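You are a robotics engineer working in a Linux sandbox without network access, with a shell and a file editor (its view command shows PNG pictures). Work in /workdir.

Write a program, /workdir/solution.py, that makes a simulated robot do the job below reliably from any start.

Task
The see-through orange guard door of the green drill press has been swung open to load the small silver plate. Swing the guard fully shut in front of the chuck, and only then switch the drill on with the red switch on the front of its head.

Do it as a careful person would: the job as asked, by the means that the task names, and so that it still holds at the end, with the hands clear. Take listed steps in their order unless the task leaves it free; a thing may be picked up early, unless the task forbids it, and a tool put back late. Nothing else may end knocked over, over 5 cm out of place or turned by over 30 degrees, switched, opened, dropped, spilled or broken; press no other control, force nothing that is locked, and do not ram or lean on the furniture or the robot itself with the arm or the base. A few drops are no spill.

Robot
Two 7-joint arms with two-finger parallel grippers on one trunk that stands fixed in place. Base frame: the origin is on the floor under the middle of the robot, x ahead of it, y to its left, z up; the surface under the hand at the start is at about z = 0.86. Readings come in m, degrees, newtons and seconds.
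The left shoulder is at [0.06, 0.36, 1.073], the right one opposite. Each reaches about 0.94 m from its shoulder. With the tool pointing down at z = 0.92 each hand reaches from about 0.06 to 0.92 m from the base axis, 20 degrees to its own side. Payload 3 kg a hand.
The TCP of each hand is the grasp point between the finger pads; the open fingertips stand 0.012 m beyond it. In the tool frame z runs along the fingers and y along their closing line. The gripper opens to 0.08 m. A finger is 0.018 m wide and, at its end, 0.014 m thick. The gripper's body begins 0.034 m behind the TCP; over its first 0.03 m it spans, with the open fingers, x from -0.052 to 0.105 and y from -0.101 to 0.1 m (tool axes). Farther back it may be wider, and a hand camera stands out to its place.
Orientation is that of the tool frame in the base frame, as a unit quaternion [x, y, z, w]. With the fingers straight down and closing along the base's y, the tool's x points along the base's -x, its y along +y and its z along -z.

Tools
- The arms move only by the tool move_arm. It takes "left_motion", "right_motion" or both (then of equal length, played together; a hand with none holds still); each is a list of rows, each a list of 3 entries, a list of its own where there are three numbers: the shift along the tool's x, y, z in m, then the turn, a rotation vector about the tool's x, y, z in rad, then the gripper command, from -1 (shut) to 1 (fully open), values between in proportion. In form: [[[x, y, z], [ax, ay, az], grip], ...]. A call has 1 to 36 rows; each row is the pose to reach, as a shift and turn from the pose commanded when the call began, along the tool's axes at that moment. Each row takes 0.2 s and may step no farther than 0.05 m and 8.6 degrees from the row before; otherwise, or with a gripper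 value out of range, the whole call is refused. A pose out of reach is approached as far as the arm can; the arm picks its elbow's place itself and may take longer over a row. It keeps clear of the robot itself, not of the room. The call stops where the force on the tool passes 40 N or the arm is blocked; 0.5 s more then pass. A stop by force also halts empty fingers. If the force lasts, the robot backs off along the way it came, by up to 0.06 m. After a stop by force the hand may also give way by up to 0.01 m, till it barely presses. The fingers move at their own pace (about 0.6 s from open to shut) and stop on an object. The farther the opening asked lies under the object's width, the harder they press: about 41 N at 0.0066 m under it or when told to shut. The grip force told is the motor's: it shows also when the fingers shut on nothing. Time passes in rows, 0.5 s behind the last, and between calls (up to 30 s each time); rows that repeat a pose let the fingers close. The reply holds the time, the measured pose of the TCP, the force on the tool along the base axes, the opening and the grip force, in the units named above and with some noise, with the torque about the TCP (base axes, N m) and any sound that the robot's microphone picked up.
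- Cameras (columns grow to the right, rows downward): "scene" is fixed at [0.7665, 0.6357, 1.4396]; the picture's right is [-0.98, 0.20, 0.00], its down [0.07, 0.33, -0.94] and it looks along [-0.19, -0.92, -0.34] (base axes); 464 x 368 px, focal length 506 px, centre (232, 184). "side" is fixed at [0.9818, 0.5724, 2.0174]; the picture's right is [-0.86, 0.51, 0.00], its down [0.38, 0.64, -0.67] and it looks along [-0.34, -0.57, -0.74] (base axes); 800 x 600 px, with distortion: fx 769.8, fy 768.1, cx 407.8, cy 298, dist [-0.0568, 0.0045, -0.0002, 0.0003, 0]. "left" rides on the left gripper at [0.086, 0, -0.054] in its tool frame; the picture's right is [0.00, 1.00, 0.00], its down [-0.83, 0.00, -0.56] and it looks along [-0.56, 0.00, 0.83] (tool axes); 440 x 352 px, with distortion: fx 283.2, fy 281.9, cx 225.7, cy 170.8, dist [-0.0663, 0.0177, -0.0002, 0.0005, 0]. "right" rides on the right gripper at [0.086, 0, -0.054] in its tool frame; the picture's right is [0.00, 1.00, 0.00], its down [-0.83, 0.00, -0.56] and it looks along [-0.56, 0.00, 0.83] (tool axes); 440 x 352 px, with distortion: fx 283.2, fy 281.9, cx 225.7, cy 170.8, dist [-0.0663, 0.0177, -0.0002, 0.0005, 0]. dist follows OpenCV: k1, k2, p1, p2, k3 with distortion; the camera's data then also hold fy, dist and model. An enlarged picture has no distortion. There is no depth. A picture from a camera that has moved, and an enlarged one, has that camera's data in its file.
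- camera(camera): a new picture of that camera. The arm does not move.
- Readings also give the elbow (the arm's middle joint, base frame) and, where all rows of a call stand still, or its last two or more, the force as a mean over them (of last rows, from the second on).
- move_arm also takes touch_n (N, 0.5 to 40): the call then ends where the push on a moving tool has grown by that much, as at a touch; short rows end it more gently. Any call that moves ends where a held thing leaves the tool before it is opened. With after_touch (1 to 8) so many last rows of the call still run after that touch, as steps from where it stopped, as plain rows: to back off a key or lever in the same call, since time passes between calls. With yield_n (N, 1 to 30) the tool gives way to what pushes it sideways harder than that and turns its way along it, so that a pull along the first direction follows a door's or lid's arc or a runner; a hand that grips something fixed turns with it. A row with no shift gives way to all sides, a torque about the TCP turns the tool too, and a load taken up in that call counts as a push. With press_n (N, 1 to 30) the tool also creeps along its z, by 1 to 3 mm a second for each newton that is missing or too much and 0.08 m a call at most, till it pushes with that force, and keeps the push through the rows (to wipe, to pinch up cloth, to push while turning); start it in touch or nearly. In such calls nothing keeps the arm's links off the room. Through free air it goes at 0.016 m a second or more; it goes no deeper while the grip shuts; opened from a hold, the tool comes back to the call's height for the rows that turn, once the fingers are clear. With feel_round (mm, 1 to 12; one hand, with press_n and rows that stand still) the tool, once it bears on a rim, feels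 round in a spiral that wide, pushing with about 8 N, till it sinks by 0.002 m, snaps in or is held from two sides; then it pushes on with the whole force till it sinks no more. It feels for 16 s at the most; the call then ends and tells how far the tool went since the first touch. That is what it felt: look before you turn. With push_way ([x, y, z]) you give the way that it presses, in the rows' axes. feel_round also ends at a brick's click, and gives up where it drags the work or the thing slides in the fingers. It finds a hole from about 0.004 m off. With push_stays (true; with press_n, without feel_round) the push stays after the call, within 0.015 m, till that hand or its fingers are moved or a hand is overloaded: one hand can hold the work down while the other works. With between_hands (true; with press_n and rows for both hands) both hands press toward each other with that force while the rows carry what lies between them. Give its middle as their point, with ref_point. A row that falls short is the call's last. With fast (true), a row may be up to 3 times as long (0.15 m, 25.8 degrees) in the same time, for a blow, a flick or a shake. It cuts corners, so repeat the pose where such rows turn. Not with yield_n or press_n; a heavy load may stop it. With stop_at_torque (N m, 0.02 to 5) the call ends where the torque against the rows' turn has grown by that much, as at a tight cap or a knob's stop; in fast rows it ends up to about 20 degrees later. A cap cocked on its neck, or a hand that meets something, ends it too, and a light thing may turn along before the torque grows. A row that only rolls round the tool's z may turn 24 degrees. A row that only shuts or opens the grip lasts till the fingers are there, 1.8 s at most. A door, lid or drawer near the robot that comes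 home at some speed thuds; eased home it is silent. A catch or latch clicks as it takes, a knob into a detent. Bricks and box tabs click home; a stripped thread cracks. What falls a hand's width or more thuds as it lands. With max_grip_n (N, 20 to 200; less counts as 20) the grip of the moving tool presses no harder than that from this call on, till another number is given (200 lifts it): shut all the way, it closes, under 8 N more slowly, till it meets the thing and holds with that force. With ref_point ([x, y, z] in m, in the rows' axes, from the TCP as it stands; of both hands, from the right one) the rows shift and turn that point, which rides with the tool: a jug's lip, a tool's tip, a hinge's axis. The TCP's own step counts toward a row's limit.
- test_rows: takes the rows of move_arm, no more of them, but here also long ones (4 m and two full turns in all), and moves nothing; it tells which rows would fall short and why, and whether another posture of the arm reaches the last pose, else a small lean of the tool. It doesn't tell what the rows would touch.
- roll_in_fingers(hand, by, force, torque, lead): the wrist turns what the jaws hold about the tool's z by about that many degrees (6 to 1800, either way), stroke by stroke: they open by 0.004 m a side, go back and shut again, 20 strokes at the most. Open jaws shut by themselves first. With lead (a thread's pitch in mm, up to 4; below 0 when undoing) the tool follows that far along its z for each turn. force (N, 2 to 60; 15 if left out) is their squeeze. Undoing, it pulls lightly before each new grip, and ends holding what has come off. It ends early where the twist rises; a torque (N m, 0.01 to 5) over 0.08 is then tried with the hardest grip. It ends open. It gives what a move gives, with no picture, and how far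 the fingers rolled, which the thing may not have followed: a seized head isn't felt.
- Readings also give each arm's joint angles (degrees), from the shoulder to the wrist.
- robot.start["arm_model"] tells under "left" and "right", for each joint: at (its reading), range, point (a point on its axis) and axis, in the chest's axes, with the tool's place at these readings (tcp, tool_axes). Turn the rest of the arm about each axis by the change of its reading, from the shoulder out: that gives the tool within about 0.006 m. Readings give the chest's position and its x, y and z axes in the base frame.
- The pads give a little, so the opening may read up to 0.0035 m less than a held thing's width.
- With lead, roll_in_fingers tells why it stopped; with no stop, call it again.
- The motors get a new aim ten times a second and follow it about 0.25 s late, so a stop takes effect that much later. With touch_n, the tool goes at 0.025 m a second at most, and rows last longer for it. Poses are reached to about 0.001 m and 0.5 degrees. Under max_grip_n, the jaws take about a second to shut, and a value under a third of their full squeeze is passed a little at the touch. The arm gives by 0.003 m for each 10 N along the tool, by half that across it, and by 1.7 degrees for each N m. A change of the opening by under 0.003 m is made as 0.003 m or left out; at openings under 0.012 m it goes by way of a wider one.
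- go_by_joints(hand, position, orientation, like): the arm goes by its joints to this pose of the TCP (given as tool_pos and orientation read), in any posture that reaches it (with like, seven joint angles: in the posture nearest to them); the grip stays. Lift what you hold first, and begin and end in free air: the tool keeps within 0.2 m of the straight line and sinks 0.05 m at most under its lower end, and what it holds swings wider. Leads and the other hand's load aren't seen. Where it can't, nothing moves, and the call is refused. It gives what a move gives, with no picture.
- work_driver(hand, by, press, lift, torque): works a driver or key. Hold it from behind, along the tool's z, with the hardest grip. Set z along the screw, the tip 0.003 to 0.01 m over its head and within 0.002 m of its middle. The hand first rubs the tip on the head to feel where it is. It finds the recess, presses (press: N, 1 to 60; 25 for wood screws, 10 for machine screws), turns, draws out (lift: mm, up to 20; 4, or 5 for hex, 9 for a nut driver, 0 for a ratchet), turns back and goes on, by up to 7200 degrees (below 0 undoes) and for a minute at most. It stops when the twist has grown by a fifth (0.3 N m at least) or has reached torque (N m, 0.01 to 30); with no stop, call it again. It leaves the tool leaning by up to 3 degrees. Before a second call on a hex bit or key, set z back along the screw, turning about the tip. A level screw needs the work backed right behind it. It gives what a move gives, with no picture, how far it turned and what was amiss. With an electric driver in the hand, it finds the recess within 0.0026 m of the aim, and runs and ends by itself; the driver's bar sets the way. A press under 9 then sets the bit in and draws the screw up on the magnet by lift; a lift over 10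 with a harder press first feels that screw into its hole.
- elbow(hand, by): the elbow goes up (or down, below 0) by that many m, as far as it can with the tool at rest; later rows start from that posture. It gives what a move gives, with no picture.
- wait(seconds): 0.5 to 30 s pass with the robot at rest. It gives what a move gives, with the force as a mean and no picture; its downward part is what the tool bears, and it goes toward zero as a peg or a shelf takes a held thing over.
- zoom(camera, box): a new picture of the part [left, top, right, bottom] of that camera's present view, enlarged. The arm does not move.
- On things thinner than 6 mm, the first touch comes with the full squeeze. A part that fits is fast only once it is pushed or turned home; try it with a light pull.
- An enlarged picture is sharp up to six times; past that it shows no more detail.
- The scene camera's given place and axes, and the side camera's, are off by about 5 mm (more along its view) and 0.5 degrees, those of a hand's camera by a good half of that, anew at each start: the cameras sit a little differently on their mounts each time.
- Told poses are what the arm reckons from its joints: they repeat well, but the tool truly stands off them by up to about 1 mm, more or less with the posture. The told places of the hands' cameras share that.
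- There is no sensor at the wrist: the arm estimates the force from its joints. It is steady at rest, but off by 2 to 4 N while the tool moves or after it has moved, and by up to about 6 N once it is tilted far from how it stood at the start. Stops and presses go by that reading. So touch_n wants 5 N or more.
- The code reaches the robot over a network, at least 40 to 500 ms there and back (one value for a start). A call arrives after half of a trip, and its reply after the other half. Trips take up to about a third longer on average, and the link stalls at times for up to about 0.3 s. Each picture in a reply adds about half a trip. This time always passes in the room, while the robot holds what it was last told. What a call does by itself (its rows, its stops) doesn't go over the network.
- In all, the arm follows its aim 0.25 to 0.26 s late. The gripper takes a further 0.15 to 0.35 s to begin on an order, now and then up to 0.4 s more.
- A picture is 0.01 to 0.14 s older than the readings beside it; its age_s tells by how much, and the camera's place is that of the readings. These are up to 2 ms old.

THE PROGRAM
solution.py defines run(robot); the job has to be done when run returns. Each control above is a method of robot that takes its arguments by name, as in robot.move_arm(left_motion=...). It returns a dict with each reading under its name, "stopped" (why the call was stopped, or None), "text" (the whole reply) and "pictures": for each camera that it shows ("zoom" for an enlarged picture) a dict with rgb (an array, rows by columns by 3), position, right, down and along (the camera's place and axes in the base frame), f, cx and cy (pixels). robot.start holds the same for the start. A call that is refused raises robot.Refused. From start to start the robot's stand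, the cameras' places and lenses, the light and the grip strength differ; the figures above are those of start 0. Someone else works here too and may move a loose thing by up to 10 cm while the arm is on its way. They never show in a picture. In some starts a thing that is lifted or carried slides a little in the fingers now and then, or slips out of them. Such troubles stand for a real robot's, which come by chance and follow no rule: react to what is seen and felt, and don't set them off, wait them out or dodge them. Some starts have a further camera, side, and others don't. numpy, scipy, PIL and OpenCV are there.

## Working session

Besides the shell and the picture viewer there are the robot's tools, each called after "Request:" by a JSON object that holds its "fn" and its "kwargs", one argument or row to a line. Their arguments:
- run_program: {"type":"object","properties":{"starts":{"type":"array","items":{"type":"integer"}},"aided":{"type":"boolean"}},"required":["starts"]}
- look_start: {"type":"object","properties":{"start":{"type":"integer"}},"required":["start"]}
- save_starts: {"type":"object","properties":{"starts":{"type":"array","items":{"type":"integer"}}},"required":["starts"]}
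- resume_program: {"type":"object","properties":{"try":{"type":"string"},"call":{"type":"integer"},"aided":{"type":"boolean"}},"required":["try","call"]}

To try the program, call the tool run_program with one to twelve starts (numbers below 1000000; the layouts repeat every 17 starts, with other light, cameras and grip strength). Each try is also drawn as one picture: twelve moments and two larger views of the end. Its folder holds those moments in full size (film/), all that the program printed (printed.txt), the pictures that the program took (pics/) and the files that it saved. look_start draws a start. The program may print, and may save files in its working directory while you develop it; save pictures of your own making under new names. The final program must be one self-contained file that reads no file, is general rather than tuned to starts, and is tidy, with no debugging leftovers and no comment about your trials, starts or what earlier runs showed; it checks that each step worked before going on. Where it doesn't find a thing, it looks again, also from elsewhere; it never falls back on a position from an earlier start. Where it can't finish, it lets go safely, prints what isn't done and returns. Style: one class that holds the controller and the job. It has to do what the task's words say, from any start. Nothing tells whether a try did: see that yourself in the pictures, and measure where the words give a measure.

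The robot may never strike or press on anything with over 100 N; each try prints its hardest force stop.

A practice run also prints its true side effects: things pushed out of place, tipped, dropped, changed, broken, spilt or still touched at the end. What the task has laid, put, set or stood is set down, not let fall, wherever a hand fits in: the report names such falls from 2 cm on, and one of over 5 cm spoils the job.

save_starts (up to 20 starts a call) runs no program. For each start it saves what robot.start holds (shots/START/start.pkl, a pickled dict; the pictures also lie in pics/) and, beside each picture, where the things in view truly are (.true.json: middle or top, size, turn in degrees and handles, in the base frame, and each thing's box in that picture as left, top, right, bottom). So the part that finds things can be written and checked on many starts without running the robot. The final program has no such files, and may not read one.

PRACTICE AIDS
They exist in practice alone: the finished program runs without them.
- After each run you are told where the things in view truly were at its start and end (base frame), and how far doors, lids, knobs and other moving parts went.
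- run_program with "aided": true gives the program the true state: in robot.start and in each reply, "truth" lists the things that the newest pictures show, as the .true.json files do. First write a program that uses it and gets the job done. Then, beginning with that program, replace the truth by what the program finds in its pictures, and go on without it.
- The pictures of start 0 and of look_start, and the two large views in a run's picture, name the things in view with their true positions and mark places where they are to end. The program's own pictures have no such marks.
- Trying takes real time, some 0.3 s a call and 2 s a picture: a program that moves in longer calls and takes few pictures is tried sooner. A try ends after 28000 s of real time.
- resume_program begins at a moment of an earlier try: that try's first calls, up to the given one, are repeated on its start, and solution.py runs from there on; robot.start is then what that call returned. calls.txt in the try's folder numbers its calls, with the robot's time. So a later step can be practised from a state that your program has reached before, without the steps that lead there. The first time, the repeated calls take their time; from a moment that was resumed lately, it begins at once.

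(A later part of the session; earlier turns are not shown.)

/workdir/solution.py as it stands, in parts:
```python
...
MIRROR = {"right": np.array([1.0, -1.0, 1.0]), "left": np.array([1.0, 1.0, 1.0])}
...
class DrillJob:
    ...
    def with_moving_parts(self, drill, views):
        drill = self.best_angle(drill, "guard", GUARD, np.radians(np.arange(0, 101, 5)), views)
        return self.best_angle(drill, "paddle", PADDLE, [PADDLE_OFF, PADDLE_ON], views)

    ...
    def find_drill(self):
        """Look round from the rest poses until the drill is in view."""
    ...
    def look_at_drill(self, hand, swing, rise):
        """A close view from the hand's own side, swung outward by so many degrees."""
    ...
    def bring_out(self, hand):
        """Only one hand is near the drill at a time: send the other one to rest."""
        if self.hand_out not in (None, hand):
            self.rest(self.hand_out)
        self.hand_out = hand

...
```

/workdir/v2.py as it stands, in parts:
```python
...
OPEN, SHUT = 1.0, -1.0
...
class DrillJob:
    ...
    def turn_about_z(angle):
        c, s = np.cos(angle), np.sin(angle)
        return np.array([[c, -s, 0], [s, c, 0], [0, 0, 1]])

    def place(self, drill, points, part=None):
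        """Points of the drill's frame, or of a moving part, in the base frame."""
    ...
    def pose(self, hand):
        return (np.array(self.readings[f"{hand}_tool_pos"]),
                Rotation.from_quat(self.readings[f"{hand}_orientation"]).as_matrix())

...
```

```bash
cd /workdir && ls && cat v2.py
```

```text
calib.pkl
calib.py
collect.py
data
ev.py
kin.py
lib.py
m.png
m_left.png
m_right.png
m_scene0.png
m_scene1.png
m_side.png
offl.py
pics
runs
s1.txt
s2.txt
shots
solution.py
start0
stress.py
summ.py
test1.py
v1.py
v2.py
viz.py
"""Swing the chuck guard of the drill press shut, then switch the drill on.

The drill is found by fitting a model of its coloured parts to the pictures.
The drill's frame has its origin on the pivot of the switch, x out of the front
of the head, y toward the free edge of the shut guard, and z up.
"""
import itertools

import cv2
import numpy as np
from scipy.ndimage import map_coordinates
from scipy.optimize import least_squares
from scipy.spatial.transform import Rotation

# Parts of the drill as rounded boxes: colour, low corner, high corner, rounding (m).
# The guard's box is measured from its hinge, and the paddle's from its pivot.
PARTS = {
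    "base": ("green", (-0.220, -0.100, -0.299), (0.060, 0.100, -0.279), 0.003),
    "head": ("green", (-0.219, -0.046, -0.058), (-0.002, 0.046, 0.069), 0.012),
    "guard": ("orange", (-0.0015, 0.004, -0.189), (0.0015, 0.092, -0.069), 0.0),
    "paddle": ("red", (-0.006, -0.0105, -0.003), (0.0235, 0.0105, 0.003), 0.001),
}
HINGE = np.array([0.005, -0.0485, 0.0])
HANDLE = np.array([0.027, 0.082, -0.150])   # middle of the handle's face, from the hinge
PADDLE_OFF, PADDLE_ON = np.radians([-30.0, 30.0])
ANGLE_OF_SHUT_GUARD = np.radians(2.0)       # at most
ANGLE_OF_ON_PADDLE = np.radians(15.0)       # at least

# A state of the drill: x, y, z, heading of its front, guard's angle, paddle's angle.
HEADING, GUARD, PADDLE = 3, 4, 5

# Places on the left side of the robot; MIRROR turns them into those of either hand.
MIRROR = {"right": np.array([1.0, -1.0, 1.0]), "left": np.array([1.0, 1.0, 1.0])}
SHOULDER = np.array([0.06, 0.36, 1.073])
REST = np.array([0.45, 0.33, 1.30])

# Points in the tool's frame: the camera, and a corner and the upper edge of the shut fingertips.
CAMERA = np.array([0.086, 0.0, -0.054])
TIP_CORNER = np.array([-0.008, -0.012, 0.011])
TIP_EDGE = np.array([-0.009, 0.0, 0.012])
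OPEN, SHUT = 1.0, -1.0
MOST_ROWS = 36


class DrillJob:
    """Controller and job: find the drill, shut its guard, flip its switch."""

    def __init__(self, robot):
        self.robot = robot
        self.readings = robot.start
        self.drill = None
        self.hand_out = None

    # ---------------------------------------------------------------- pictures

    @staticmethod
    def make_view(camera, picture):
        """A picture with its camera's data and a 0..1 map for each colour."""
        log = np.log(cv2.GaussianBlur(picture["rgb"].astype(np.float32), (0, 0), 0.7) + 12)
        reddish, yellowish = log[..., 0] - log[..., 1], log[..., 1] - log[..., 2]
        reddish, yellowish = reddish - np.median(reddish), yellowish - np.median(yellowish)
        f = picture["f"]
        return {
            "camera": camera,
            "position": np.asarray(picture["position"], float),
            "axes": np.array([picture["right"], picture["down"], picture["along"]], float),
            "lens": np.array([[f, 0, picture["cx"] - 0.5],
                              [0, picture.get("fy", f), picture["cy"] - 0.5], [0, 0, 1]]),
            "dist": np.asarray(picture.get("dist", np.zeros(5)), float),
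            "green": np.clip(np.minimum(-reddish, 3 * yellowish + 0.1) / 0.2, 0, 1),
            "orange": np.clip(np.minimum(reddish, 1.5 * yellowish) / 0.5, 0, 1),
            "red": np.clip((reddish - np.abs(yellowish)) / 0.7, 0, 1),
        }

    def take_view(self, camera):
        self.readings = self.robot.wait(seconds=0.5)
        return self.make_view(camera, self.robot.camera(camera=camera)["pictures"][camera])

    @staticmethod
    def project(view, points, mount=np.zeros(6)):
        """Pixels of points; mount is the camera's small shift and turn off its told place."""
        local = (points - view["position"]) @ view["axes"].T
        local = local + mount[:3] + np.cross(mount[3:], local)
        x, y = np.clip(local[:, :2] / np.maximum(local[:, 2:], 1e-3), -1.5, 1.5).T
        k1, k2, p1, p2, k3 = view["dist"]
        r = x * x + y * y
        radial = 1 + r * (k1 + r * (k2 + r * k3))
        bent = np.c_[x * radial + 2 * p1 * x * y + p2 * (r + 2 * x * x),
                     y * radial + 2 * p2 * x * y + p1 * (r + 2 * y * y)]
        return bent * view["lens"].diagonal()[:2] + view["lens"][:2, 2]

    @staticmethod
    def colour_at(view, colour, pixels):
        """The colour map at these pixels; NaN outside the picture."""
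        return map_coordinates(view[colour], [pixels[..., 1], pixels[..., 0]], order=1, cval=np.nan)

    # ----------------------------------------------------------- drill's model

    @staticmethod
    def turn_about_z(angle):
        c, s = np.cos(angle), np.sin(angle)
        return np.array([[c, -s, 0], [s, c, 0], [0, 0, 1]])

    def place(self, drill, points, part=None):
        """Points of the drill's frame, or of a moving part, in the base frame."""
        points = np.asarray(points, float)
        if part == "guard":
            points = points @ self.turn_about_z(-drill[GUARD]).T + HINGE
        elif part == "paddle":
            c, s = np.cos(drill[PADDLE]), np.sin(drill[PADDLE])
            points = points @ np.array([[c, 0, s], [0, 1, 0], [-s, 0, c]])
        return points @ self.turn_about_z(drill[HEADING]).T + drill[:3]

    @staticmethod
    def vertices(part):
        _, low, high, rounding = PARTS[part]
        corners = np.array(list(itertools.product(*zip(np.add(low, rounding), np.subtract(high, rounding)))))
        ways = np.array([way for way in itertools.product((0, 1), repeat=3) if any(way)], float)
        ways /= np.linalg.norm(ways, axis=1, keepdims=True)
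        outward = np.array(list(itertools.product((-1, 1), repeat=3)))
        return (corners[:, None] + rounding * outward[:, None] * ways).reshape(-1, 3)

    def filled(self, drill, part, views):
        """How well the part's place shows the part's colour, 0..1 over the views that hold it."""
        colour, low, high, _ = PARTS[part]
        grid = np.array(list(itertools.product((0.08, 0.36, 0.64, 0.92), repeat=3)))
        points = self.place(drill, low + grid * np.subtract(high, low), part)
        values = np.concatenate([self.colour_at(view, colour, self.project(view, points)) for view in views])
        seen = values[np.isfinite(values)]
        return float(seen.sum()) / max(len(seen), len(points))

    def best_angle(self, drill, part, index, angles, views):
        """The drill with one of its angles set to that which fills the part best."""
        trials = np.tile(drill, (len(angles), 1))
        trials[:, index] = angles
        return max(trials, key=lambda trial: self.filled(trial, part, views))

    def with_moving_parts(self, drill, views):
        drill = self.best_angle(drill, "guard", GUARD, np.radians(np.arange(0, 101, 5)), views)
        return self.best_angle(drill, "paddle", PADDLE, [PADDLE_OFF, PADDLE_ON], views)

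    def match_outline(self, drill, part, view, mount, reach):
        """Pair points of the part's outline with the colour's edge within reach pixels.

        Gives the points, their outward normals, the edge pixels and how many points were sought.
        """
        vertices = self.vertices(part)
        pixels = self.project(view, self.place(drill, vertices, part), mount)
        hull = cv2.convexHull(pixels.astype(np.float32), returnPoints=False).ravel()
        points, normals = [], []
        for a, b in zip(hull, np.roll(hull, -1)):
            along = pixels[b] - pixels[a]
            length = np.linalg.norm(along)
            count = int(length / (2 if part == "paddle" else 5))
            for share in (np.arange(count) + 0.5) / max(count, 1):
                points.append(vertices[a] + share * (vertices[b] - vertices[a]))
                normals.append(np.array([along[1], -along[0]]) / length)
        points, normals = np.reshape(points, (-1, 3)), np.reshape(normals, (-1, 2))
        pixels = self.project(view, self.place(drill, points, part), mount)
        offsets = np.arange(-reach - 1.5, reach + 1.6, 0.25)
        profiles = self.colour_at(view, PARTS[part][0], pixels[:, None] + offsets[:, None] * normals[:, None])
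        inside = np.isfinite(profiles).all(axis=1)
        drops = np.nan_to_num(profiles[:, :-12] - profiles[:, 12:])
        best = drops.argmax(axis=1)
        found = inside & (drops.max(axis=1) > 0.25) & (best > 0) & (best < drops.shape[1] - 1)
        edges = pixels + offsets[6:-6][best, None] * normals
        return points[found], normals[found], edges[found], int(inside.sum())

    def fit(self, drill, views):
        """Fit the drill, and each camera's mount, to the colour edges in the views.

        Gives the drill and, for each part, the share of its outline that lies on an edge.
        """
        cameras = sorted({view["camera"] for view in views})
        spread = np.concatenate([[0.1, 0.1, 0.1, 1.0, 1.0, 1.0]] + [
            np.repeat([0.003, 0.005], 3) * (1.0 if camera in MIRROR else 1.7) for camera in cameras])
        prior = np.r_[drill, np.zeros(6 * len(cameras))]

        def mount(state, view):
            return state[6:].reshape(-1, 6)[cameras.index(view["camera"])]

        def misses(state, matches):
            off = np.concatenate([
                np.sum((self.project(view, self.place(state, points, part), mount(state, view)) - edges)
                       * normals, axis=1) for view, part, points, normals, edges, _ in matches])
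            return np.r_[0.7 * np.sign(off) * np.sqrt(np.log1p(off * off)), (state - prior) / spread]

        state = prior
        for reach in (12, 8, 5, 3, 2):
            matches = [(view, part) + self.match_outline(state, part, view, mount(state, view), reach)
                       for view in views for part in PARTS]
            state = least_squares(misses, state, x_scale=spread, max_nfev=8, args=(matches,)).x
        support = {part: sum(len(m[2]) for m in matches if m[1] == part)
                   / max(1, sum(m[5] for m in matches if m[1] == part)) for part in PARTS}
        return state[:6], support

    # ------------------------------------------------------- finding the drill

    @staticmethod
    def switch_rays(view):
        """Sight lines to the red spots that have green beside them, with their angular sizes."""
        count, labels, stats, middles = cv2.connectedComponentsWithStats((view["red"] > 0.5).astype(np.uint8))
        rays = []
        for label in range(1, count):
            width = np.sqrt(stats[label, cv2.CC_STAT_AREA])
            if not 2.5 < width < 45:
                continue
            column, row = np.round(middles[label]).astype(int)
            half = int(1.5 * width) + 2
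            around = view["green"][max(row - half, 0):row + half + 1, max(column - half, 0):column + half + 1]
            if np.mean(around > 0.4) > 0.12:
                flat = cv2.undistortPoints(middles[label].reshape(1, 1, 2), view["lens"], view["dist"])
                way = np.append(flat.ravel(), 1.0) @ view["axes"]
                rays.append((view["position"], way / np.linalg.norm(way), width / view["lens"][0, 0]))
        return rays

    def switch_candidates(self, views):
        """Places within reach where two such sight lines meet on a thing of the switch's size."""
        places = []
        for first, second in itertools.combinations([self.switch_rays(view) for view in views], 2):
            for (p, a, size_a), (q, b, size_b) in itertools.product(first, second):
                if np.linalg.norm(np.cross(a, b)) < 0.2:
                    continue
                s, t = np.linalg.lstsq(np.c_[a, -b], q - p, rcond=None)[0]
                middle = (p + s * a + q + t * b) / 2
                if (np.linalg.norm(p + s * a - q - t * b) < 0.03
                        and all(0.007 < size < 0.04 for size in (s * size_a, t * size_b))
                        and np.linalg.norm(middle[:2]) < 1.3
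                        and all(np.linalg.norm(middle - other) > 0.008 for other in places)):
                    places.append(middle)
        return places

    def spot_drill(self, views):
        """The drill as these views show it, or None."""
        guesses = []
        for spot in self.switch_candidates(views):
            trials = [np.r_[spot - self.turn_about_z(heading) @ [0.010, 0, -0.005], heading, 0, PADDLE_OFF]
                      for heading in np.radians(np.arange(0, 360, 5))]
            scores = [self.filled(trial, "base", views) + self.filled(trial, "head", views) for trial in trials]
            guesses.append((max(scores), trials[int(np.argmax(scores))]))
        for score, guess in sorted(guesses, key=lambda entry: -entry[0])[:3]:
            if score > 0.6:
                drill, support = self.fit(self.with_moving_parts(guess, views), views)
                if min(support["base"], support["head"]) > 0.35 and support["paddle"] > 0.25:
                    return drill
        return None

    def find_drill(self):
        """Look round from the rest poses until the drill is in view."""
        views = []
        for swing, pitch in ((0, 50), (35, 50), (-35, 50), (0, 70)):
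            for hand in MIRROR:
                self.rest(hand, swing, pitch)
            views += [self.take_view(camera) for camera in self.robot.start["pictures"]]
            self.drill = self.spot_drill(views)
            if self.drill is not None:
                return
        raise RuntimeError("the drill press was not found")

    def look_at_drill(self, hand, swing, rise):
        """A close view from the hand's own side, swung outward by so many degrees."""
        yaw = self.bearing(hand) - np.radians(swing) * MIRROR[hand][1]
        turn = self.pointing(yaw, np.radians(50 + 170 * rise))
        camera = self.drill[:3] + [-0.35 * np.cos(yaw), -0.35 * np.sin(yaw), rise]
        self.bring_out(hand)
        if self.move(hand, [(camera - turn @ CAMERA, turn)], OPEN):
            raise RuntimeError(f"the {hand} hand met something on its way to look")
        return self.take_view(hand)

    def inspect(self, hands=tuple(MIRROR)):
        """Measure the drill, its guard and its switch from close by; look again if that is unclear."""
        views = []
        for swings, rise in (((-10, 22), 0.04), ((0, 12), 0.10)):
            for hand in sorted(hands, key=lambda name: name != self.hand_out):
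                views += [self.look_at_drill(hand, swing, rise) for swing in swings]
            drill = self.drill
            for _ in range(2):
                drill, support = self.fit(self.with_moving_parts(drill, views), views)
            if min(support.values()) > 0.4:
                self.drill = drill
                return
            hands = tuple(MIRROR)
        raise RuntimeError("the guard and the switch could not be made out")

    # ------------------------------------------------------------------ moving

    @staticmethod
    def pointing(yaw, pitch):
        """Tool axes that point along yaw, pitch below level, with the camera underneath."""
        return Rotation.from_euler("ZY", [yaw, np.pi / 2 + pitch]).as_matrix()

    def pose(self, hand):
        return (np.array(self.readings[f"{hand}_tool_pos"]),
                Rotation.from_quat(self.readings[f"{hand}_orientation"]).as_matrix())

    def is_at(self, hand, place):
        return np.linalg.norm(self.pose(hand)[0] - place) < 0.01

    def bearing(self, hand):
        """Yaw of the line from the hand's shoulder to the drill."""
        way = self.drill[:3] - SHOULDER * MIRROR[hand]
        return np.arctan2(way[1], way[0])

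    def slant(self, hand):
        """By how much that line is turned from pointing squarely at the drill's front."""
        return (self.bearing(hand) - self.drill[HEADING]) % (2 * np.pi) - np.pi

    @staticmethod
    def rows(origin, poses, grip):
        start, axes = origin
        return [[(axes.T @ (place - start)).tolist(), Rotation.from_matrix(axes.T @ turn).as_rotvec().tolist(), grip]
                for place, turn in poses]

    def move(self, hand, path, grip=SHUT, speed=0.2, **stops):
        """Go straight from pose to pose of the path; True if a force stopped the hand."""
        poses = [self.pose(hand)]
        for place, turn in path:
            start, axes = poses[-1]
            spin = Rotation.from_matrix(axes.T @ turn).as_rotvec()
            count = int(max(np.linalg.norm(place - start) / (0.2 * speed), np.linalg.norm(spin) / np.radians(8))) + 1
            poses += [(start + share * (place - start), axes @ Rotation.from_rotvec(share * spin).as_matrix())
                      for share in np.arange(1, count + 1) / count]
        for first in range(0, len(poses) - 1, MOST_ROWS):
            rows = self.rows(poses[first], poses[first + 1:first + 1 + MOST_ROWS], grip)
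            self.readings = self.robot.move_arm(**{f"{hand}_motion": rows}, **stops)
            if self.readings["stopped"]:
                return True
        return False

    def travel(self, hand, path, speed=0.2):
        """A move through free air that has to arrive."""
        if self.move(hand, path, speed=speed) or not self.is_at(hand, path[-1][0]):
            raise RuntimeError(f"the {hand} hand did not get where it was sent")

    def rest(self, hand, swing=0, pitch=50):
        """Park the hand clear of the drill, and undo any twist that the arm's posture has gathered."""
        place = REST * MIRROR[hand]
        turn = self.pointing(np.radians(swing - 20 * MIRROR[hand][1]), np.radians(pitch))
        self.move(hand, [(place, turn)], OPEN)
        like = self.robot.start[f"{hand}_joint angles"]
        twist = np.abs(np.subtract(self.readings[f"{hand}_joint angles"], like)[[0, 2]]).max()
        if not self.readings["stopped"] and (twist > 35 or not self.is_at(hand, place)):
            self.readings = self.robot.go_by_joints(
                hand=hand, position=place.tolist(), orientation=Rotation.from_matrix(turn).as_quat().tolist(), like=like)
        if not self.is_at(hand, place):
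            raise RuntimeError(f"the {hand} hand did not get to its rest")

    def bring_out(self, hand):
        """Only one hand is near the drill at a time: send the other one to rest."""
        if self.hand_out not in (None, hand):
            self.rest(self.hand_out)
        self.hand_out = hand

    def first_in_reach(self, options, plan):
        """The first (hand, tool axes) of the options whose planned path the arm can follow."""
        for hand, turn in options:
            self.bring_out(hand)
            rows = self.rows(self.pose(hand), plan(turn), SHUT)
            if "fall short" not in self.robot.test_rows(**{f"{hand}_motion": rows})["text"]:
                return hand, turn
        raise RuntimeError("neither hand reaches the place")

    def withdraw(self):
        """Draw the working hand back along its fingers, and send it to rest."""
        if self.hand_out is not None:
            place, turn = self.pose(self.hand_out)
            if np.linalg.norm(place - self.drill[:3]) < 0.22:
                self.move(self.hand_out, [(place - 0.08 * turn[:, 2], turn)], speed=0.05)
            self.bring_out(None)

    # ----------------------------------------------------------------- the job

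    def guard_is_shut(self):
        return self.drill is not None and self.drill[GUARD] < ANGLE_OF_SHUT_GUARD

    def drill_is_on(self):
        return self.drill is not None and self.drill[PADDLE] > ANGLE_OF_ON_PADDLE

    def at_handle(self, turn, angle, gap=0.0):
        """The pose with the fingertips gap off the handle's face when the guard stands at this angle.

        The fingers' corner leads while the guard is wide open; toward shut their middle takes over.
        """
        drill = self.drill.copy()
        drill[GUARD] = angle
        outward = np.interp(np.degrees(angle), [0, 30, 60, 90], [0.011, 0.006, 0.002, -0.001])
        return self.place(drill, HANDLE + [gap, outward, 0], "guard") - turn @ TIP_CORNER, turn

    def guard_path(self, turn):
        """Stand-off, a place beside the handle, and the arc till the guard is nearly shut."""
        angle, nearly_shut = self.drill[GUARD], np.radians(4)
        beside = self.at_handle(turn, angle, 0.025)
        arc = np.linspace(max(angle, nearly_shut), nearly_shut, int(angle / np.radians(5)) + 2)
        return [(beside[0] - 0.08 * turn[:, 2], turn), beside] + [self.at_handle(turn, a) for a in arc]

    def push_guard(self, force):
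        """Push the guard round by its handle, and ease it home till its stop is felt."""
        yaw = self.drill[HEADING] + np.radians(175)
        options = [(hand, self.pointing(yaw, np.radians(pitch)))
                   for hand in sorted(MIRROR, key=lambda name: abs(self.slant(name))) for pitch in (30, 20)]
        hand, turn = self.first_in_reach(options, lambda t: self.guard_path(t) + [self.at_handle(t, 0, -0.008)])
        stand_off, beside, *arc = self.guard_path(turn)
        self.travel(hand, [stand_off])
        stopped = (self.move(hand, [beside], speed=0.025, touch_n=12)
                   or self.move(hand, arc, speed=0.05, touch_n=force + 5)
                   or self.move(hand, [self.at_handle(turn, 0, -0.012)], speed=0.0025, touch_n=force))
        self.travel(hand, [(self.pose(hand)[0] - 0.1 * turn[:, 2], turn)], speed=0.08)
        return stopped

    def shut_guard(self):
        for force in (12, 22, 33):
            felt_stop = self.push_guard(force)
            self.inspect()
            if felt_stop and self.guard_is_shut():
                return
        if not self.guard_is_shut():
            raise RuntimeError("the guard does not go shut")

    def at_switch(self, turn, out, height):
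        """The pose with the fingertips' upper edge so far out from, and above, the switch's pivot."""
        return self.place(self.drill, [out, 0, height]) - turn @ TIP_EDGE, turn

    def flip_switch(self, force, height):
        """Slide the shut fingers in under the paddle and lift it till it snaps over."""
        inward = self.drill[HEADING] + np.pi
        hands = sorted(MIRROR, key=lambda name: np.linalg.norm(self.drill[:3] - SHOULDER * MIRROR[name]))
        options = [(hand, self.pointing(inward + np.clip(self.slant(hand), -0.35, 0.35), np.radians(pitch)))
                   for hand in hands for pitch in (15, 25)]
        out, below = 0.009, -0.030
        hand, turn = self.first_in_reach(options, lambda t: [
            self.at_switch(t, 0.09, below), self.at_switch(t, out, below), self.at_switch(t, out, height)])
        self.travel(hand, [self.at_switch(turn, 0.09, below)])
        if self.move(hand, [self.at_switch(turn, out, below)], speed=0.025, touch_n=12):
            front = self.turn_about_z(self.drill[HEADING])[:, 0]
            out += 0.005 + (self.pose(hand)[0] - self.at_switch(turn, out, below)[0]) @ front
            self.travel(hand, [self.at_switch(turn, out, below)], speed=0.025)
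        self.move(hand, [self.at_switch(turn, out, height)], speed=0.01, touch_n=force)
        self.travel(hand, [self.at_switch(turn, out + 0.002, below + 0.008),
                           self.at_switch(turn, 0.1, below + 0.008)], speed=0.07)
        return hand

    def switch_on(self):
        for force, height in ((25, -0.003), (38, 0.002), (38, 0.006)):
            if self.drill_is_on():
                return
            if not self.guard_is_shut():
                self.shut_guard()
            self.inspect([self.flip_switch(force, height)])
        if not self.drill_is_on():
            raise RuntimeError("the switch does not stay on")

    def work(self):
        self.find_drill()
        self.inspect()
        self.shut_guard()
        self.switch_on()
        if not self.guard_is_shut():
            self.shut_guard()

    def run(self):
        for stage in (self.work, self.withdraw):
            try:
                stage()
            except (RuntimeError, self.robot.Refused) as trouble:
                print(f"Trouble: {trouble}.")
        undone = [step for step, done in (("shutting the guard", self.guard_is_shut()),
                                          ("switching the drill on", self.drill_is_on())) if not done]
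        print(f"Not done: {' and '.join(undone)}." if undone else "The guard is shut and the drill is on.")


def run(robot):
    DrillJob(robot).run()
```

```bash
cd /workdir && sed -n '/^class Test/,$p' test1.py; echo ------; sed -n '/^class Test/,$p' solution.py
```

```text
class Test(DrillJob):
    blind = 3
    def spot_drill(self, views):
        self.blind -= 1
        return None if self.blind >= 0 else super().spot_drill(views)
    def move(self, hand, path, grip=SHUT, speed=0.2, **stops):
        r = super().move(hand, path, grip, speed, **stops)
        print('   ',hand,self.readings[hand+'_joint angles'],self.readings[hand+'_contact_force'],[x[:170] for x in self.readings['text'].split('\n') if not x.startswith(('left_','right_','chest','time_s','left joints','right joints'))])
        if stops or r or 'heard' in self.readings:
            print(hand, stops, 'stopped' if r else '', self.readings.get('heard'), np.round(1000*(self.pose(hand)[0]-path[-1][0]) @ self.turn_about_z(self.drill[3])))
        return r
    errs = {'g': [(0, 0, 0.05), (-0.006, -0.006, 0.005)], 's': [(0.02, 0, 0), (-0.012, 0.005, 0.004)]}
    def spoil(self, k):
        if self.errs[k]:
            e = self.errs[k].pop(0); print('inject', k, e); self.drill[:3] += self.turn_about_z(self.drill[3]) @ e
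    def push_guard(self, force):
        if len(self.errs['g']) == 2:
            self.errs['g'].pop(0); print('inject: stop half way')
            keep = self.guard_path; self.guard_path = lambda t: keep(t)[:11]
            at = self.at_handle; self.at_handle = lambda t, a, gap=0.0: at(t, np.radians(50)) if a == 0 else at(t, a, gap)
            r = super().push_guard(force); del self.guard_path, self.at_handle; return r
        self.spoil('g'); return super().push_guard(force)
    def flip_switch(self, force, height):
        self.spoil('s'); return super().flip_switch(force, height)
    def inspect(self, *a):
        super().inspect(*a); print('inspect', np.round(self.drill[:3], 4), np.round(np.degrees(self.drill[3:]), 1))


def run(robot):
    Test(robot).run()
------
class Test(DrillJob):
    blind = 3
    def spot_drill(self, views):
        self.blind -= 1
        return None if self.blind >= 0 else super().spot_drill(views)
    def move(self, hand, path, grip=SHUT, speed=0.2, **stops):
        r = super().move(hand, path, grip, speed, **stops)
        if stops: print('   ',hand,self.readings[hand+'_joint angles'],self.readings[hand+'_contact_force'],[x[:170] for x in self.readings['text'].split('\n') if not x.startswith(('left_','right_','chest','time_s','left joints','right joints'))])
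        if stops or r or 'heard' in self.readings:
            print(hand, stops, 'stopped' if r else '', self.readings.get('heard'), np.round(1000*(self.pose(hand)[0]-path[-1][0]) @ self.turn_about_z(self.drill[3])))
        return r
    errs = {'g': [(0, 0, 0.05), (-0.005, -0.005, 0.005)], 's': [(0.02, 0, 0), (-0.012, 0.005, 0.004)]}
    def spoil(self, k):
        if self.errs[k]:
            e = self.errs[k].pop(0); print('inject', k, e); self.drill[:3] += self.turn_about_z(self.drill[3]) @ e
    def push_guard(self, force):
        if len(self.errs['g']) == 2:
            self.errs['g'].pop(0); print('inject: stop half way')
            keep = self.guard_path; self.guard_path = lambda t: keep(t)[:11]
            at = self.at_handle; self.at_handle = lambda t, a, gap=0.0: at(t, np.radians(50)) if a == 0 else at(t, a, gap)
            r = super().push_guard(force); del self.guard_path, self.at_handle; return r
        self.spoil('g'); return super().push_guard(force)
    def flip_switch(self, force, height):
        self.spoil('s'); return super().flip_switch(force, height)
    def rest(self, hand, *a):
        t0 = self.readings['time_s']; super().rest(hand, *a); print('rest', hand, self.readings[hand+'_joint angles'], round(self.readings['time_s']-t0, 1))
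    def inspect(self, *a):
        super().inspect(*a); print('inspect', np.round(self.drill[:3], 4), np.round(np.degrees(self.drill[3:]), 1))


def run(robot):
    Test(robot).run()
```

```bash
cd /workdir && python - <<'E'
s=open('v2.py').read()
s=s.replace("MOST_ROWS = 36\n","MOST_ROWS = 36\nMOST_TWIST = 35.0   # degrees that the shoulder may stay turned from its first posture\n")
s=s.replace("(twist > 35 or","(twist > MOST_TWIST or")
s=s.replace("""            self.readings = self.robot.go_by_joints(
                hand=hand, position=place.tolist(), orientation=Rotation.from_matrix(turn).as_quat().tolist(), like=like)
""","""            orientation = Rotation.from_matrix(turn).as_quat().tolist()
            self.readings = self.robot.go_by_joints(
                hand=hand, position=place.tolist(), orientation=orientation, like=like)
""")
open('v3.py','w').write(s)
t='''

MOST_TWIST = 10.0
class Test(DrillJob):
    def move(self, hand, path, grip=SHUT, speed=0.2, **stops):
        r = super().move(hand, path, grip, speed, **stops)
        if stops or r or 'heard' in self.readings:
            print(hand, stops, 'stopped' if r else '', self.readings.get('heard'), np.round(1000*(self.pose(hand)[0]-path[-1][0]) @ self.turn_about_z(self.drill[3])))
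        return r
    errs = {'g': [(0.005, 0.005, -0.005)], 's': [(0.004, -0.005, -0.004)]}
    def spoil(self, k):
        if self.errs[k]:
            e = self.errs[k].pop(0); print('inject', k, e); self.drill[:3] += self.turn_about_z(self.drill[3]) @ e
    def push_guard(self, force):
        self.spoil('g'); return super().push_guard(force)
    def flip_switch(self, force, height):
        self.spoil('s'); return super().flip_switch(force, height)
    def rest(self, hand, *a):
        t0 = self.readings['time_s']; super().rest(hand, *a); print('rest', hand, self.readings[hand+'_joint angles'], round(self.readings['time_s']-t0, 1), self.readings['text'].split('\\n')[0][:100])
    def inspect(self, *a):
        super().inspect(*a); print('inspect', np.round(self.drill[:3], 4), np.round(np.degrees(self.drill[3:]), 1))


def run(robot):
    Test(robot).run()
'''
open('solution.py','w').write(s+t)
E
awk '{ if (length($0)>120) print FILENAME": "FNR": "length($0) }' v3.py; python -c "import solution"
```

```text
(no output)
```

Request:
{"fn": "run_program", "kwargs": {
  "starts": [22],
  "aided": true
}}

```text
start 22: the program ran to its end; ended at 94 s after 59 calls; force stops 0; side effects: none; picture: runs/012_start22/film.png
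truly, at the start (base frame, m): drill chuck guard middle [0.847, 0.03, 1.027], turned to 90.0 degrees (shut 0.0, open 100.0); bench drill switch middle [0.846, -0.04, 1.154], turned to -0.0 degrees (shut 0.0, open 60.0); bench drill lever middle [0.833, -0.118, 1.273], turned to -0.0 degrees (shut 0.0, open 80.0); folder clamp middle [0.583, -0.447, 1.042], turned to 0.0 degrees (shut 0.0, open 70.0); bench drill speed dial middle [0.89, -0.083, 1.241], turned to 60.0 degrees (shut 0.0, open 120.0); sheet folder lever middle [0.445, -0.401, 0.943], turned to -0.0 degrees (shut 0.0, open 90.0)
truly, at the end (base frame, m): drill chuck guard middle [0.844, -0.047, 1.027], turned to 0.0 degrees (shut 0.0, open 100.0); bench drill switch middle [0.846, -0.04, 1.166], turned to 59.9 degrees (shut 0.0, open 60.0); folder clamp middle [0.583, -0.447, 1.042], turned to 0.0 degrees (shut 0.0, open 70.0); sheet folder lever middle [0.445, -0.401, 0.943], turned to -0.0 degrees (shut 0.0, open 90.0); bench drill lever middle [0.833, -0.118, 1.273], turned to -0.0 degrees (shut 0.0, open 80.0)
truly, parts that move: drill chuck guard turns from 0 (shut) to 100 (open) degrees: 90 at the start, -0 to 90 on the way, 0 at the end; bench drill switch turns from 0 (shut) to 60 (open) degrees: -0 at the start, -0 to 59.9 on the way, 59.9 at the end; bench drill lever turns from 0 (shut) to 80 (open) degrees: -0 at the start, -0 to -0 on the way, -0 at the end; folder clamp turns from 0 (shut) to 70 (open) degrees: 0 at the start, 0 to 0 on the way, 0 at the end; bench drill speed dial turns from 0 (shut) to 120 (open) degrees: 60 at the start, 60 to 60 on the way, 60 at the end; sheet folder lever turns from 0 (shut) to 90 (open) degrees: -0 at the start, -0 to -0 on the way, -0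 at the end; drill quill slides from -2 (shut) to 68 (open) mm: -0 at the start, -0 to -0 on the way, 0 at the end; drill chuck turns from 0 (shut) to 360 (open) degrees: 0 at the start, 0 to 56346.4 on the way, 56346.4 at the end
rest right [-7.1, -50.7, 4.7, 141.8, 22.8, 53.0, -30.9] 3.2 time_s: 3.2
rest left [11.5, -51.2, -7.7, 142.7, 4.9, 49.6, -17.2] 2.6 time_s: 5.8
rest right [-7.4, -50.8, 4.8, 142.0, 23.5, 53.0, -31.5] 4.1 time_s: 23.1
inspect [ 0.8536 -0.0488  1.1602] [135.2  90.  -30.4]
inject g (0.005, 0.005, -0.005)
left {'touch_n': 12}  None [ 0. -1.  1.]
left {'touch_n': 17}  None [-0. -0. -0.]
left {'touch_n': 12} stopped thud [ 8. -2. -0.]
rest left [11.4, -51.1, -7.6, 142.6, 5.0, 49.7, -17.3] 3.5 time_s: 63.2
inspect [ 0.8536 -0.0491  1.1604] [135.2   0.5 -30.1]
inject s (0.004, -0.005, -0.004)
right {'touch_n': 12}  None [-1.  1. -1.]
right {'touch_n': 25}  click [-1. -0.  0.]
inspect [ 0.8544 -0.0493  1.161 ] [135.2   0.4  32.9]
rest right [-7.2, -50.7, 4.7, 141.9, 23.2, 53.1, -31.2] 3.9 time_s: 94.1
The guard is shut and the drill is on.
```

```bash
cd /workdir && python - <<'E'
s=open('v3.py').read()
a=s.index("    def inspect(self"); b=s.index("    # ------------------------------------------------------------------ moving")
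s=s[:a]+'''    def measure(self, hands, swings, rise):
        """Fit the drill to close views from these hands; False if its parts can't be made out in them."""
        views = [self.look_at_drill(hand, swing, rise)
                 for hand in sorted(hands, key=lambda name: name != self.hand_out) for swing in swings]
        drill = self.drill
        for _ in range(2):
            drill, support = self.fit(self.with_moving_parts(drill, views), views)
        clear = min(support.values()) > 0.4
        if clear:
            self.drill = drill
        return clear

    def inspect(self, hands=tuple(MIRROR)):
        """Measure the drill, its guard and its switch; if unclear, seek it anew and look from elsewhere."""
        if self.measure(hands, (-10, 22), 0.04):
            return
        self.bring_out(None)
        self.find_drill()
        if not (self.measure(MIRROR, (0, 12), 0.10) or self.measure(MIRROR, (-10, 22), 0.04)):
            raise RuntimeError("the guard and the switch could not be made out")

'''+s[b:]
open('v4.py','w').write(s)
t='''

class Test(DrillJob):
    errs = [(0.03, 0.07, 0), None, (-0.02, -0.06, 0), None, (0.0, 0.05, 0)]
    def fit(self, drill, views):
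        d, s = super().fit(drill, views); print('  fit', len(views), {k: round(v, 2) for k, v in s.items()}); return d, s
    def measure(self, *a):
        e = self.errs.pop(0) if self.errs else None
        if e: print('inject', e); self.drill[:3] += e
        r = super().measure(*a); print('measure', r, np.round(self.drill[:3], 4), np.round(np.degrees(self.drill[3:]), 1)); return r


def run(robot):
    Test(robot).run()
'''
open('solution.py','w').write(s+t)
E
awk '{ if (length($0)>120) print FILENAME": "FNR": "length($0) }' v4.py; python -c "import solution"
```

```text
(no output)
```

Request:
{"fn": "run_program", "kwargs": {
  "starts": [20,21],
  "aided": true
}}

```text
start 20: the program ran to its end; ended at 143 s after 104 calls; force stops 0; side effects: none; picture: runs/013_start20/film.png
truly, at the start (base frame, m): drill chuck guard middle [0.847, -0.04, 1.027], turned to 90.0 degrees (shut 0.0, open 100.0); bench drill switch middle [0.846, -0.111, 1.154], turned to -0.0 degrees (shut 0.0, open 60.0); bench drill lever middle [0.833, -0.188, 1.273], turned to -0.0 degrees (shut 0.0, open 80.0); bench drill speed dial middle [0.89, -0.154, 1.241], turned to 60.0 degrees (shut 0.0, open 120.0); folder clamp middle [0.583, -0.518, 1.042], turned to 0.0 degrees (shut 0.0, open 70.0); drill quill middle [0.89, -0.154, 1.075], slid to -0.0 (shut -0.002, open 0.068); sheet folder lever middle [0.445, -0.472, 0.943], turned to -0.0 degrees (shut 0.0, open 90.0); drill chuck middle [0.89, -0.154, 1.009], turned to 0.0 degrees (shut 0.0, open 360.0)
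truly, at the end (base frame, m): drill chuck guard middle [0.844, -0.117, 1.027], turned to 0.0 degrees (shut 0.0, open 100.0); bench drill switch middle [0.846, -0.111, 1.166], turned to 59.8 degrees (shut 0.0, open 60.0); folder clamp middle [0.583, -0.518, 1.042], turned to 0.0 degrees (shut 0.0, open 70.0); sheet folder lever middle [0.445, -0.472, 0.943], turned to -0.0 degrees (shut 0.0, open 90.0); bench drill lever middle [0.833, -0.188, 1.273], turned to -0.0 degrees (shut 0.0, open 80.0)
truly, parts that move: drill chuck guard turns from 0 (shut) to 100 (open) degrees: 90 at the start, -0 to 90 on the way, 0 at the end; bench drill switch turns from 0 (shut) to 60 (open) degrees: -0 at the start, -0 to 59.8 on the way, 59.8 at the end; bench drill lever turns from 0 (shut) to 80 (open) degrees: -0 at the start, -0 to -0 on the way, -0 at the end; bench drill speed dial turns from 0 (shut) to 120 (open) degrees: 60 at the start, 60 to 60 on the way, 60 at the end; folder clamp turns from 0 (shut) to 70 (open) degrees: 0 at the start, 0 to 0 on the way, 0 at the end; drill quill slides from -2 (shut) to 68 (open) mm: -0 at the start, -0 to -0 on the way, 0 at the end; sheet folder lever turns from 0 (shut) to 90 (open) degrees: -0 at the start, -0 to -0 on the way, -0 at the end; drill chuck turns from 0 (shut) to 360 (open) degrees: 0 at the start, 0 to 65099.2 on the way, 65099.2 at the end
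  fit 4 {'base': 0.72, 'head': 0.71, 'guard': 0.8, 'paddle': 0.86}
inject (0.03, 0.07, 0)
  fit 4 {'base': 0.08, 'head': 0.1, 'guard': 0.21, 'paddle': 0.03}
  fit 4 {'base': 0.15, 'head': 0.09, 'guard': 0.26, 'paddle': 0.02}
measure False [ 0.8828 -0.0455  1.1586] [135.2  90.2 -28. ]
  fit 4 {'base': 0.73, 'head': 0.71, 'guard': 0.79, 'paddle': 0.86}
  fit 4 {'base': 0.85, 'head': 0.59, 'guard': 0.89, 'paddle': 0.9}
  fit 4 {'base': 0.85, 'head': 0.59, 'guard': 0.89, 'paddle': 0.9}
measure True [ 0.8532 -0.118   1.1604] [135.1  90.1 -28.1]
inject (-0.02, -0.06, 0)
  fit 4 {'base': 0.07, 'head': 0.12, 'guard': 0.15, 'paddle': 0.0}
  fit 4 {'base': 0.07, 'head': 0.13, 'guard': 0.14, 'paddle': 0.0}
measure False [ 0.8332 -0.178   1.1604] [135.1  90.1 -28.1]
  fit 4 {'base': 0.77, 'head': 0.74, 'guard': 0.8, 'paddle': 0.86}
  fit 4 {'base': 0.82, 'head': 0.59, 'guard': 0.8, 'paddle': 0.9}
  fit 4 {'base': 0.82, 'head': 0.59, 'guard': 0.8, 'paddle': 0.9}
measure True [ 0.8533 -0.117   1.1605] [135.1   0.5 -28.3]
inject (0.0, 0.05, 0)
  fit 2 {'base': 0.11, 'head': 0.09, 'guard': 0.05, 'paddle': 0.13}
  fit 2 {'base': 0.79, 'head': 0.6, 'guard': 0.8, 'paddle': 0.83}
measure True [ 0.8529 -0.1188  1.1588] [135.2   0.4  32.1]
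The guard is shut and the drill is on.

start 21: the program ran to its end; ended at 151 s after 105 calls; force stops 0; side effects: none; picture: runs/013_start21/film.png
truly, at the start (base frame, m): drill chuck guard middle [0.882, -0.005, 1.027], turned to 90.0 degrees (shut 0.0, open 100.0); bench drill switch middle [0.882, -0.075, 1.154], turned to -0.0 degrees (shut 0.0, open 60.0); bench drill lever middle [0.869, -0.153, 1.273], turned to -0.0 degrees (shut 0.0, open 80.0); folder clamp middle [0.618, -0.482, 1.042], turned to 0.0 degrees (shut 0.0, open 70.0); bench drill speed dial middle [0.925, -0.118, 1.241], turned to 60.0 degrees (shut 0.0, open 120.0); sheet folder lever middle [0.48, -0.436, 0.943], turned to -0.0 degrees (shut 0.0, open 90.0)
truly, at the end (base frame, m): drill chuck guard middle [0.879, -0.082, 1.027], turned to 0.0 degrees (shut 0.0, open 100.0); bench drill switch middle [0.882, -0.075, 1.166], turned to 59.8 degrees (shut 0.0, open 60.0); folder clamp middle [0.618, -0.482, 1.042], turned to 0.0 degrees (shut 0.0, open 70.0); sheet folder lever middle [0.48, -0.436, 0.943], turned to -0.0 degrees (shut 0.0, open 90.0)
truly, parts that move: drill chuck guard turns from 0 (shut) to 100 (open) degrees: 90 at the start, -0 to 90 on the way, 0 at the end; bench drill switch turns from 0 (shut) to 60 (open) degrees: -0 at the start, -0 to 59.8 on the way, 59.8 at the end; bench drill lever turns from 0 (shut) to 80 (open) degrees: -0 at the start, -0 to -0 on the way, -0 at the end; folder clamp turns from 0 (shut) to 70 (open) degrees: 0 at the start, 0 to 0 on the way, 0 at the end; bench drill speed dial turns from 0 (shut) to 120 (open) degrees: 60 at the start, 60 to 60 on the way, 60 at the end; sheet folder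 lever turns from 0 (shut) to 90 (open) degrees: -0 at the start, -0 to -0 on the way, -0 at the end; drill quill slides from -2 (shut) to 68 (open) mm: -0 at the start, -0 to -0 on the way, 0 at the end; drill chuck turns from 0 (shut) to 360 (open) degrees: 0 at the start, 0 to 56938.7 on the way, 56938.7 at the end
  fit 4 {'base': 0.82, 'head': 0.63, 'guard': 0.88, 'paddle': 0.84}
inject (0.03, 0.07, 0)
  fit 4 {'base': 0.23, 'head': 0.05, 'guard': 0.19, 'paddle': 0.04}
  fit 4 {'base': 0.22, 'head': 0.05, 'guard': 0.19, 'paddle': 0.04}
measure False [ 0.9197 -0.0139  1.1608] [135.4  90.9 -29.5]
  fit 4 {'base': 0.82, 'head': 0.62, 'guard': 0.87, 'paddle': 0.83}
  fit 4 {'base': 0.84, 'head': 0.62, 'guard': 0.97, 'paddle': 0.91}
  fit 4 {'base': 0.84, 'head': 0.62, 'guard': 0.97, 'paddle': 0.91}
measure True [ 0.8879 -0.0841  1.1597] [135.   90.1 -29.1]
inject (-0.02, -0.06, 0)
  fit 4 {'base': 0.06, 'head': 0.14, 'guard': 0.16, 'paddle': 0.0}
  fit 4 {'base': 0.06, 'head': 0.12, 'guard': 0.14, 'paddle': 0.0}
measure False [ 0.8679 -0.1441  1.1597] [135.   90.1 -29.1]
  fit 4 {'base': 0.8, 'head': 0.63, 'guard': 0.76, 'paddle': 0.82}
  fit 4 {'base': 0.84, 'head': 0.63, 'guard': 0.8, 'paddle': 0.9}
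  fit 4 {'base': 0.84, 'head': 0.63, 'guard': 0.8, 'paddle': 0.9}
measure True [ 0.8887 -0.083   1.1598] [135.1   0.2 -28.6]
inject (0.0, 0.05, 0)
  fit 2 {'base': 0.81, 'head': 0.62, 'guard': 0.79, 'paddle': 0.22}
  fit 2 {'base': 0.81, 'head': 0.64, 'guard': 0.79, 'paddle': 0.9}
measure True [ 0.8873 -0.0824  1.1585] [135.1   0.4  32.1]
The guard is shut and the drill is on.
```

```bash
cd /workdir && cp v4.py solution.py && python -c "import solution" && grep -n "truth\|open(\|Test\|pickle\|print" solution.py; python -m pyflakes solution.py 2>/dev/null; wc -l solution.py
```

```text
473:                print(f"Trouble: {trouble}.")
476:        print(f"Not done: {' and '.join(undone)}." if undone else "The guard is shut and the drill is on.")
480 solution.py
```

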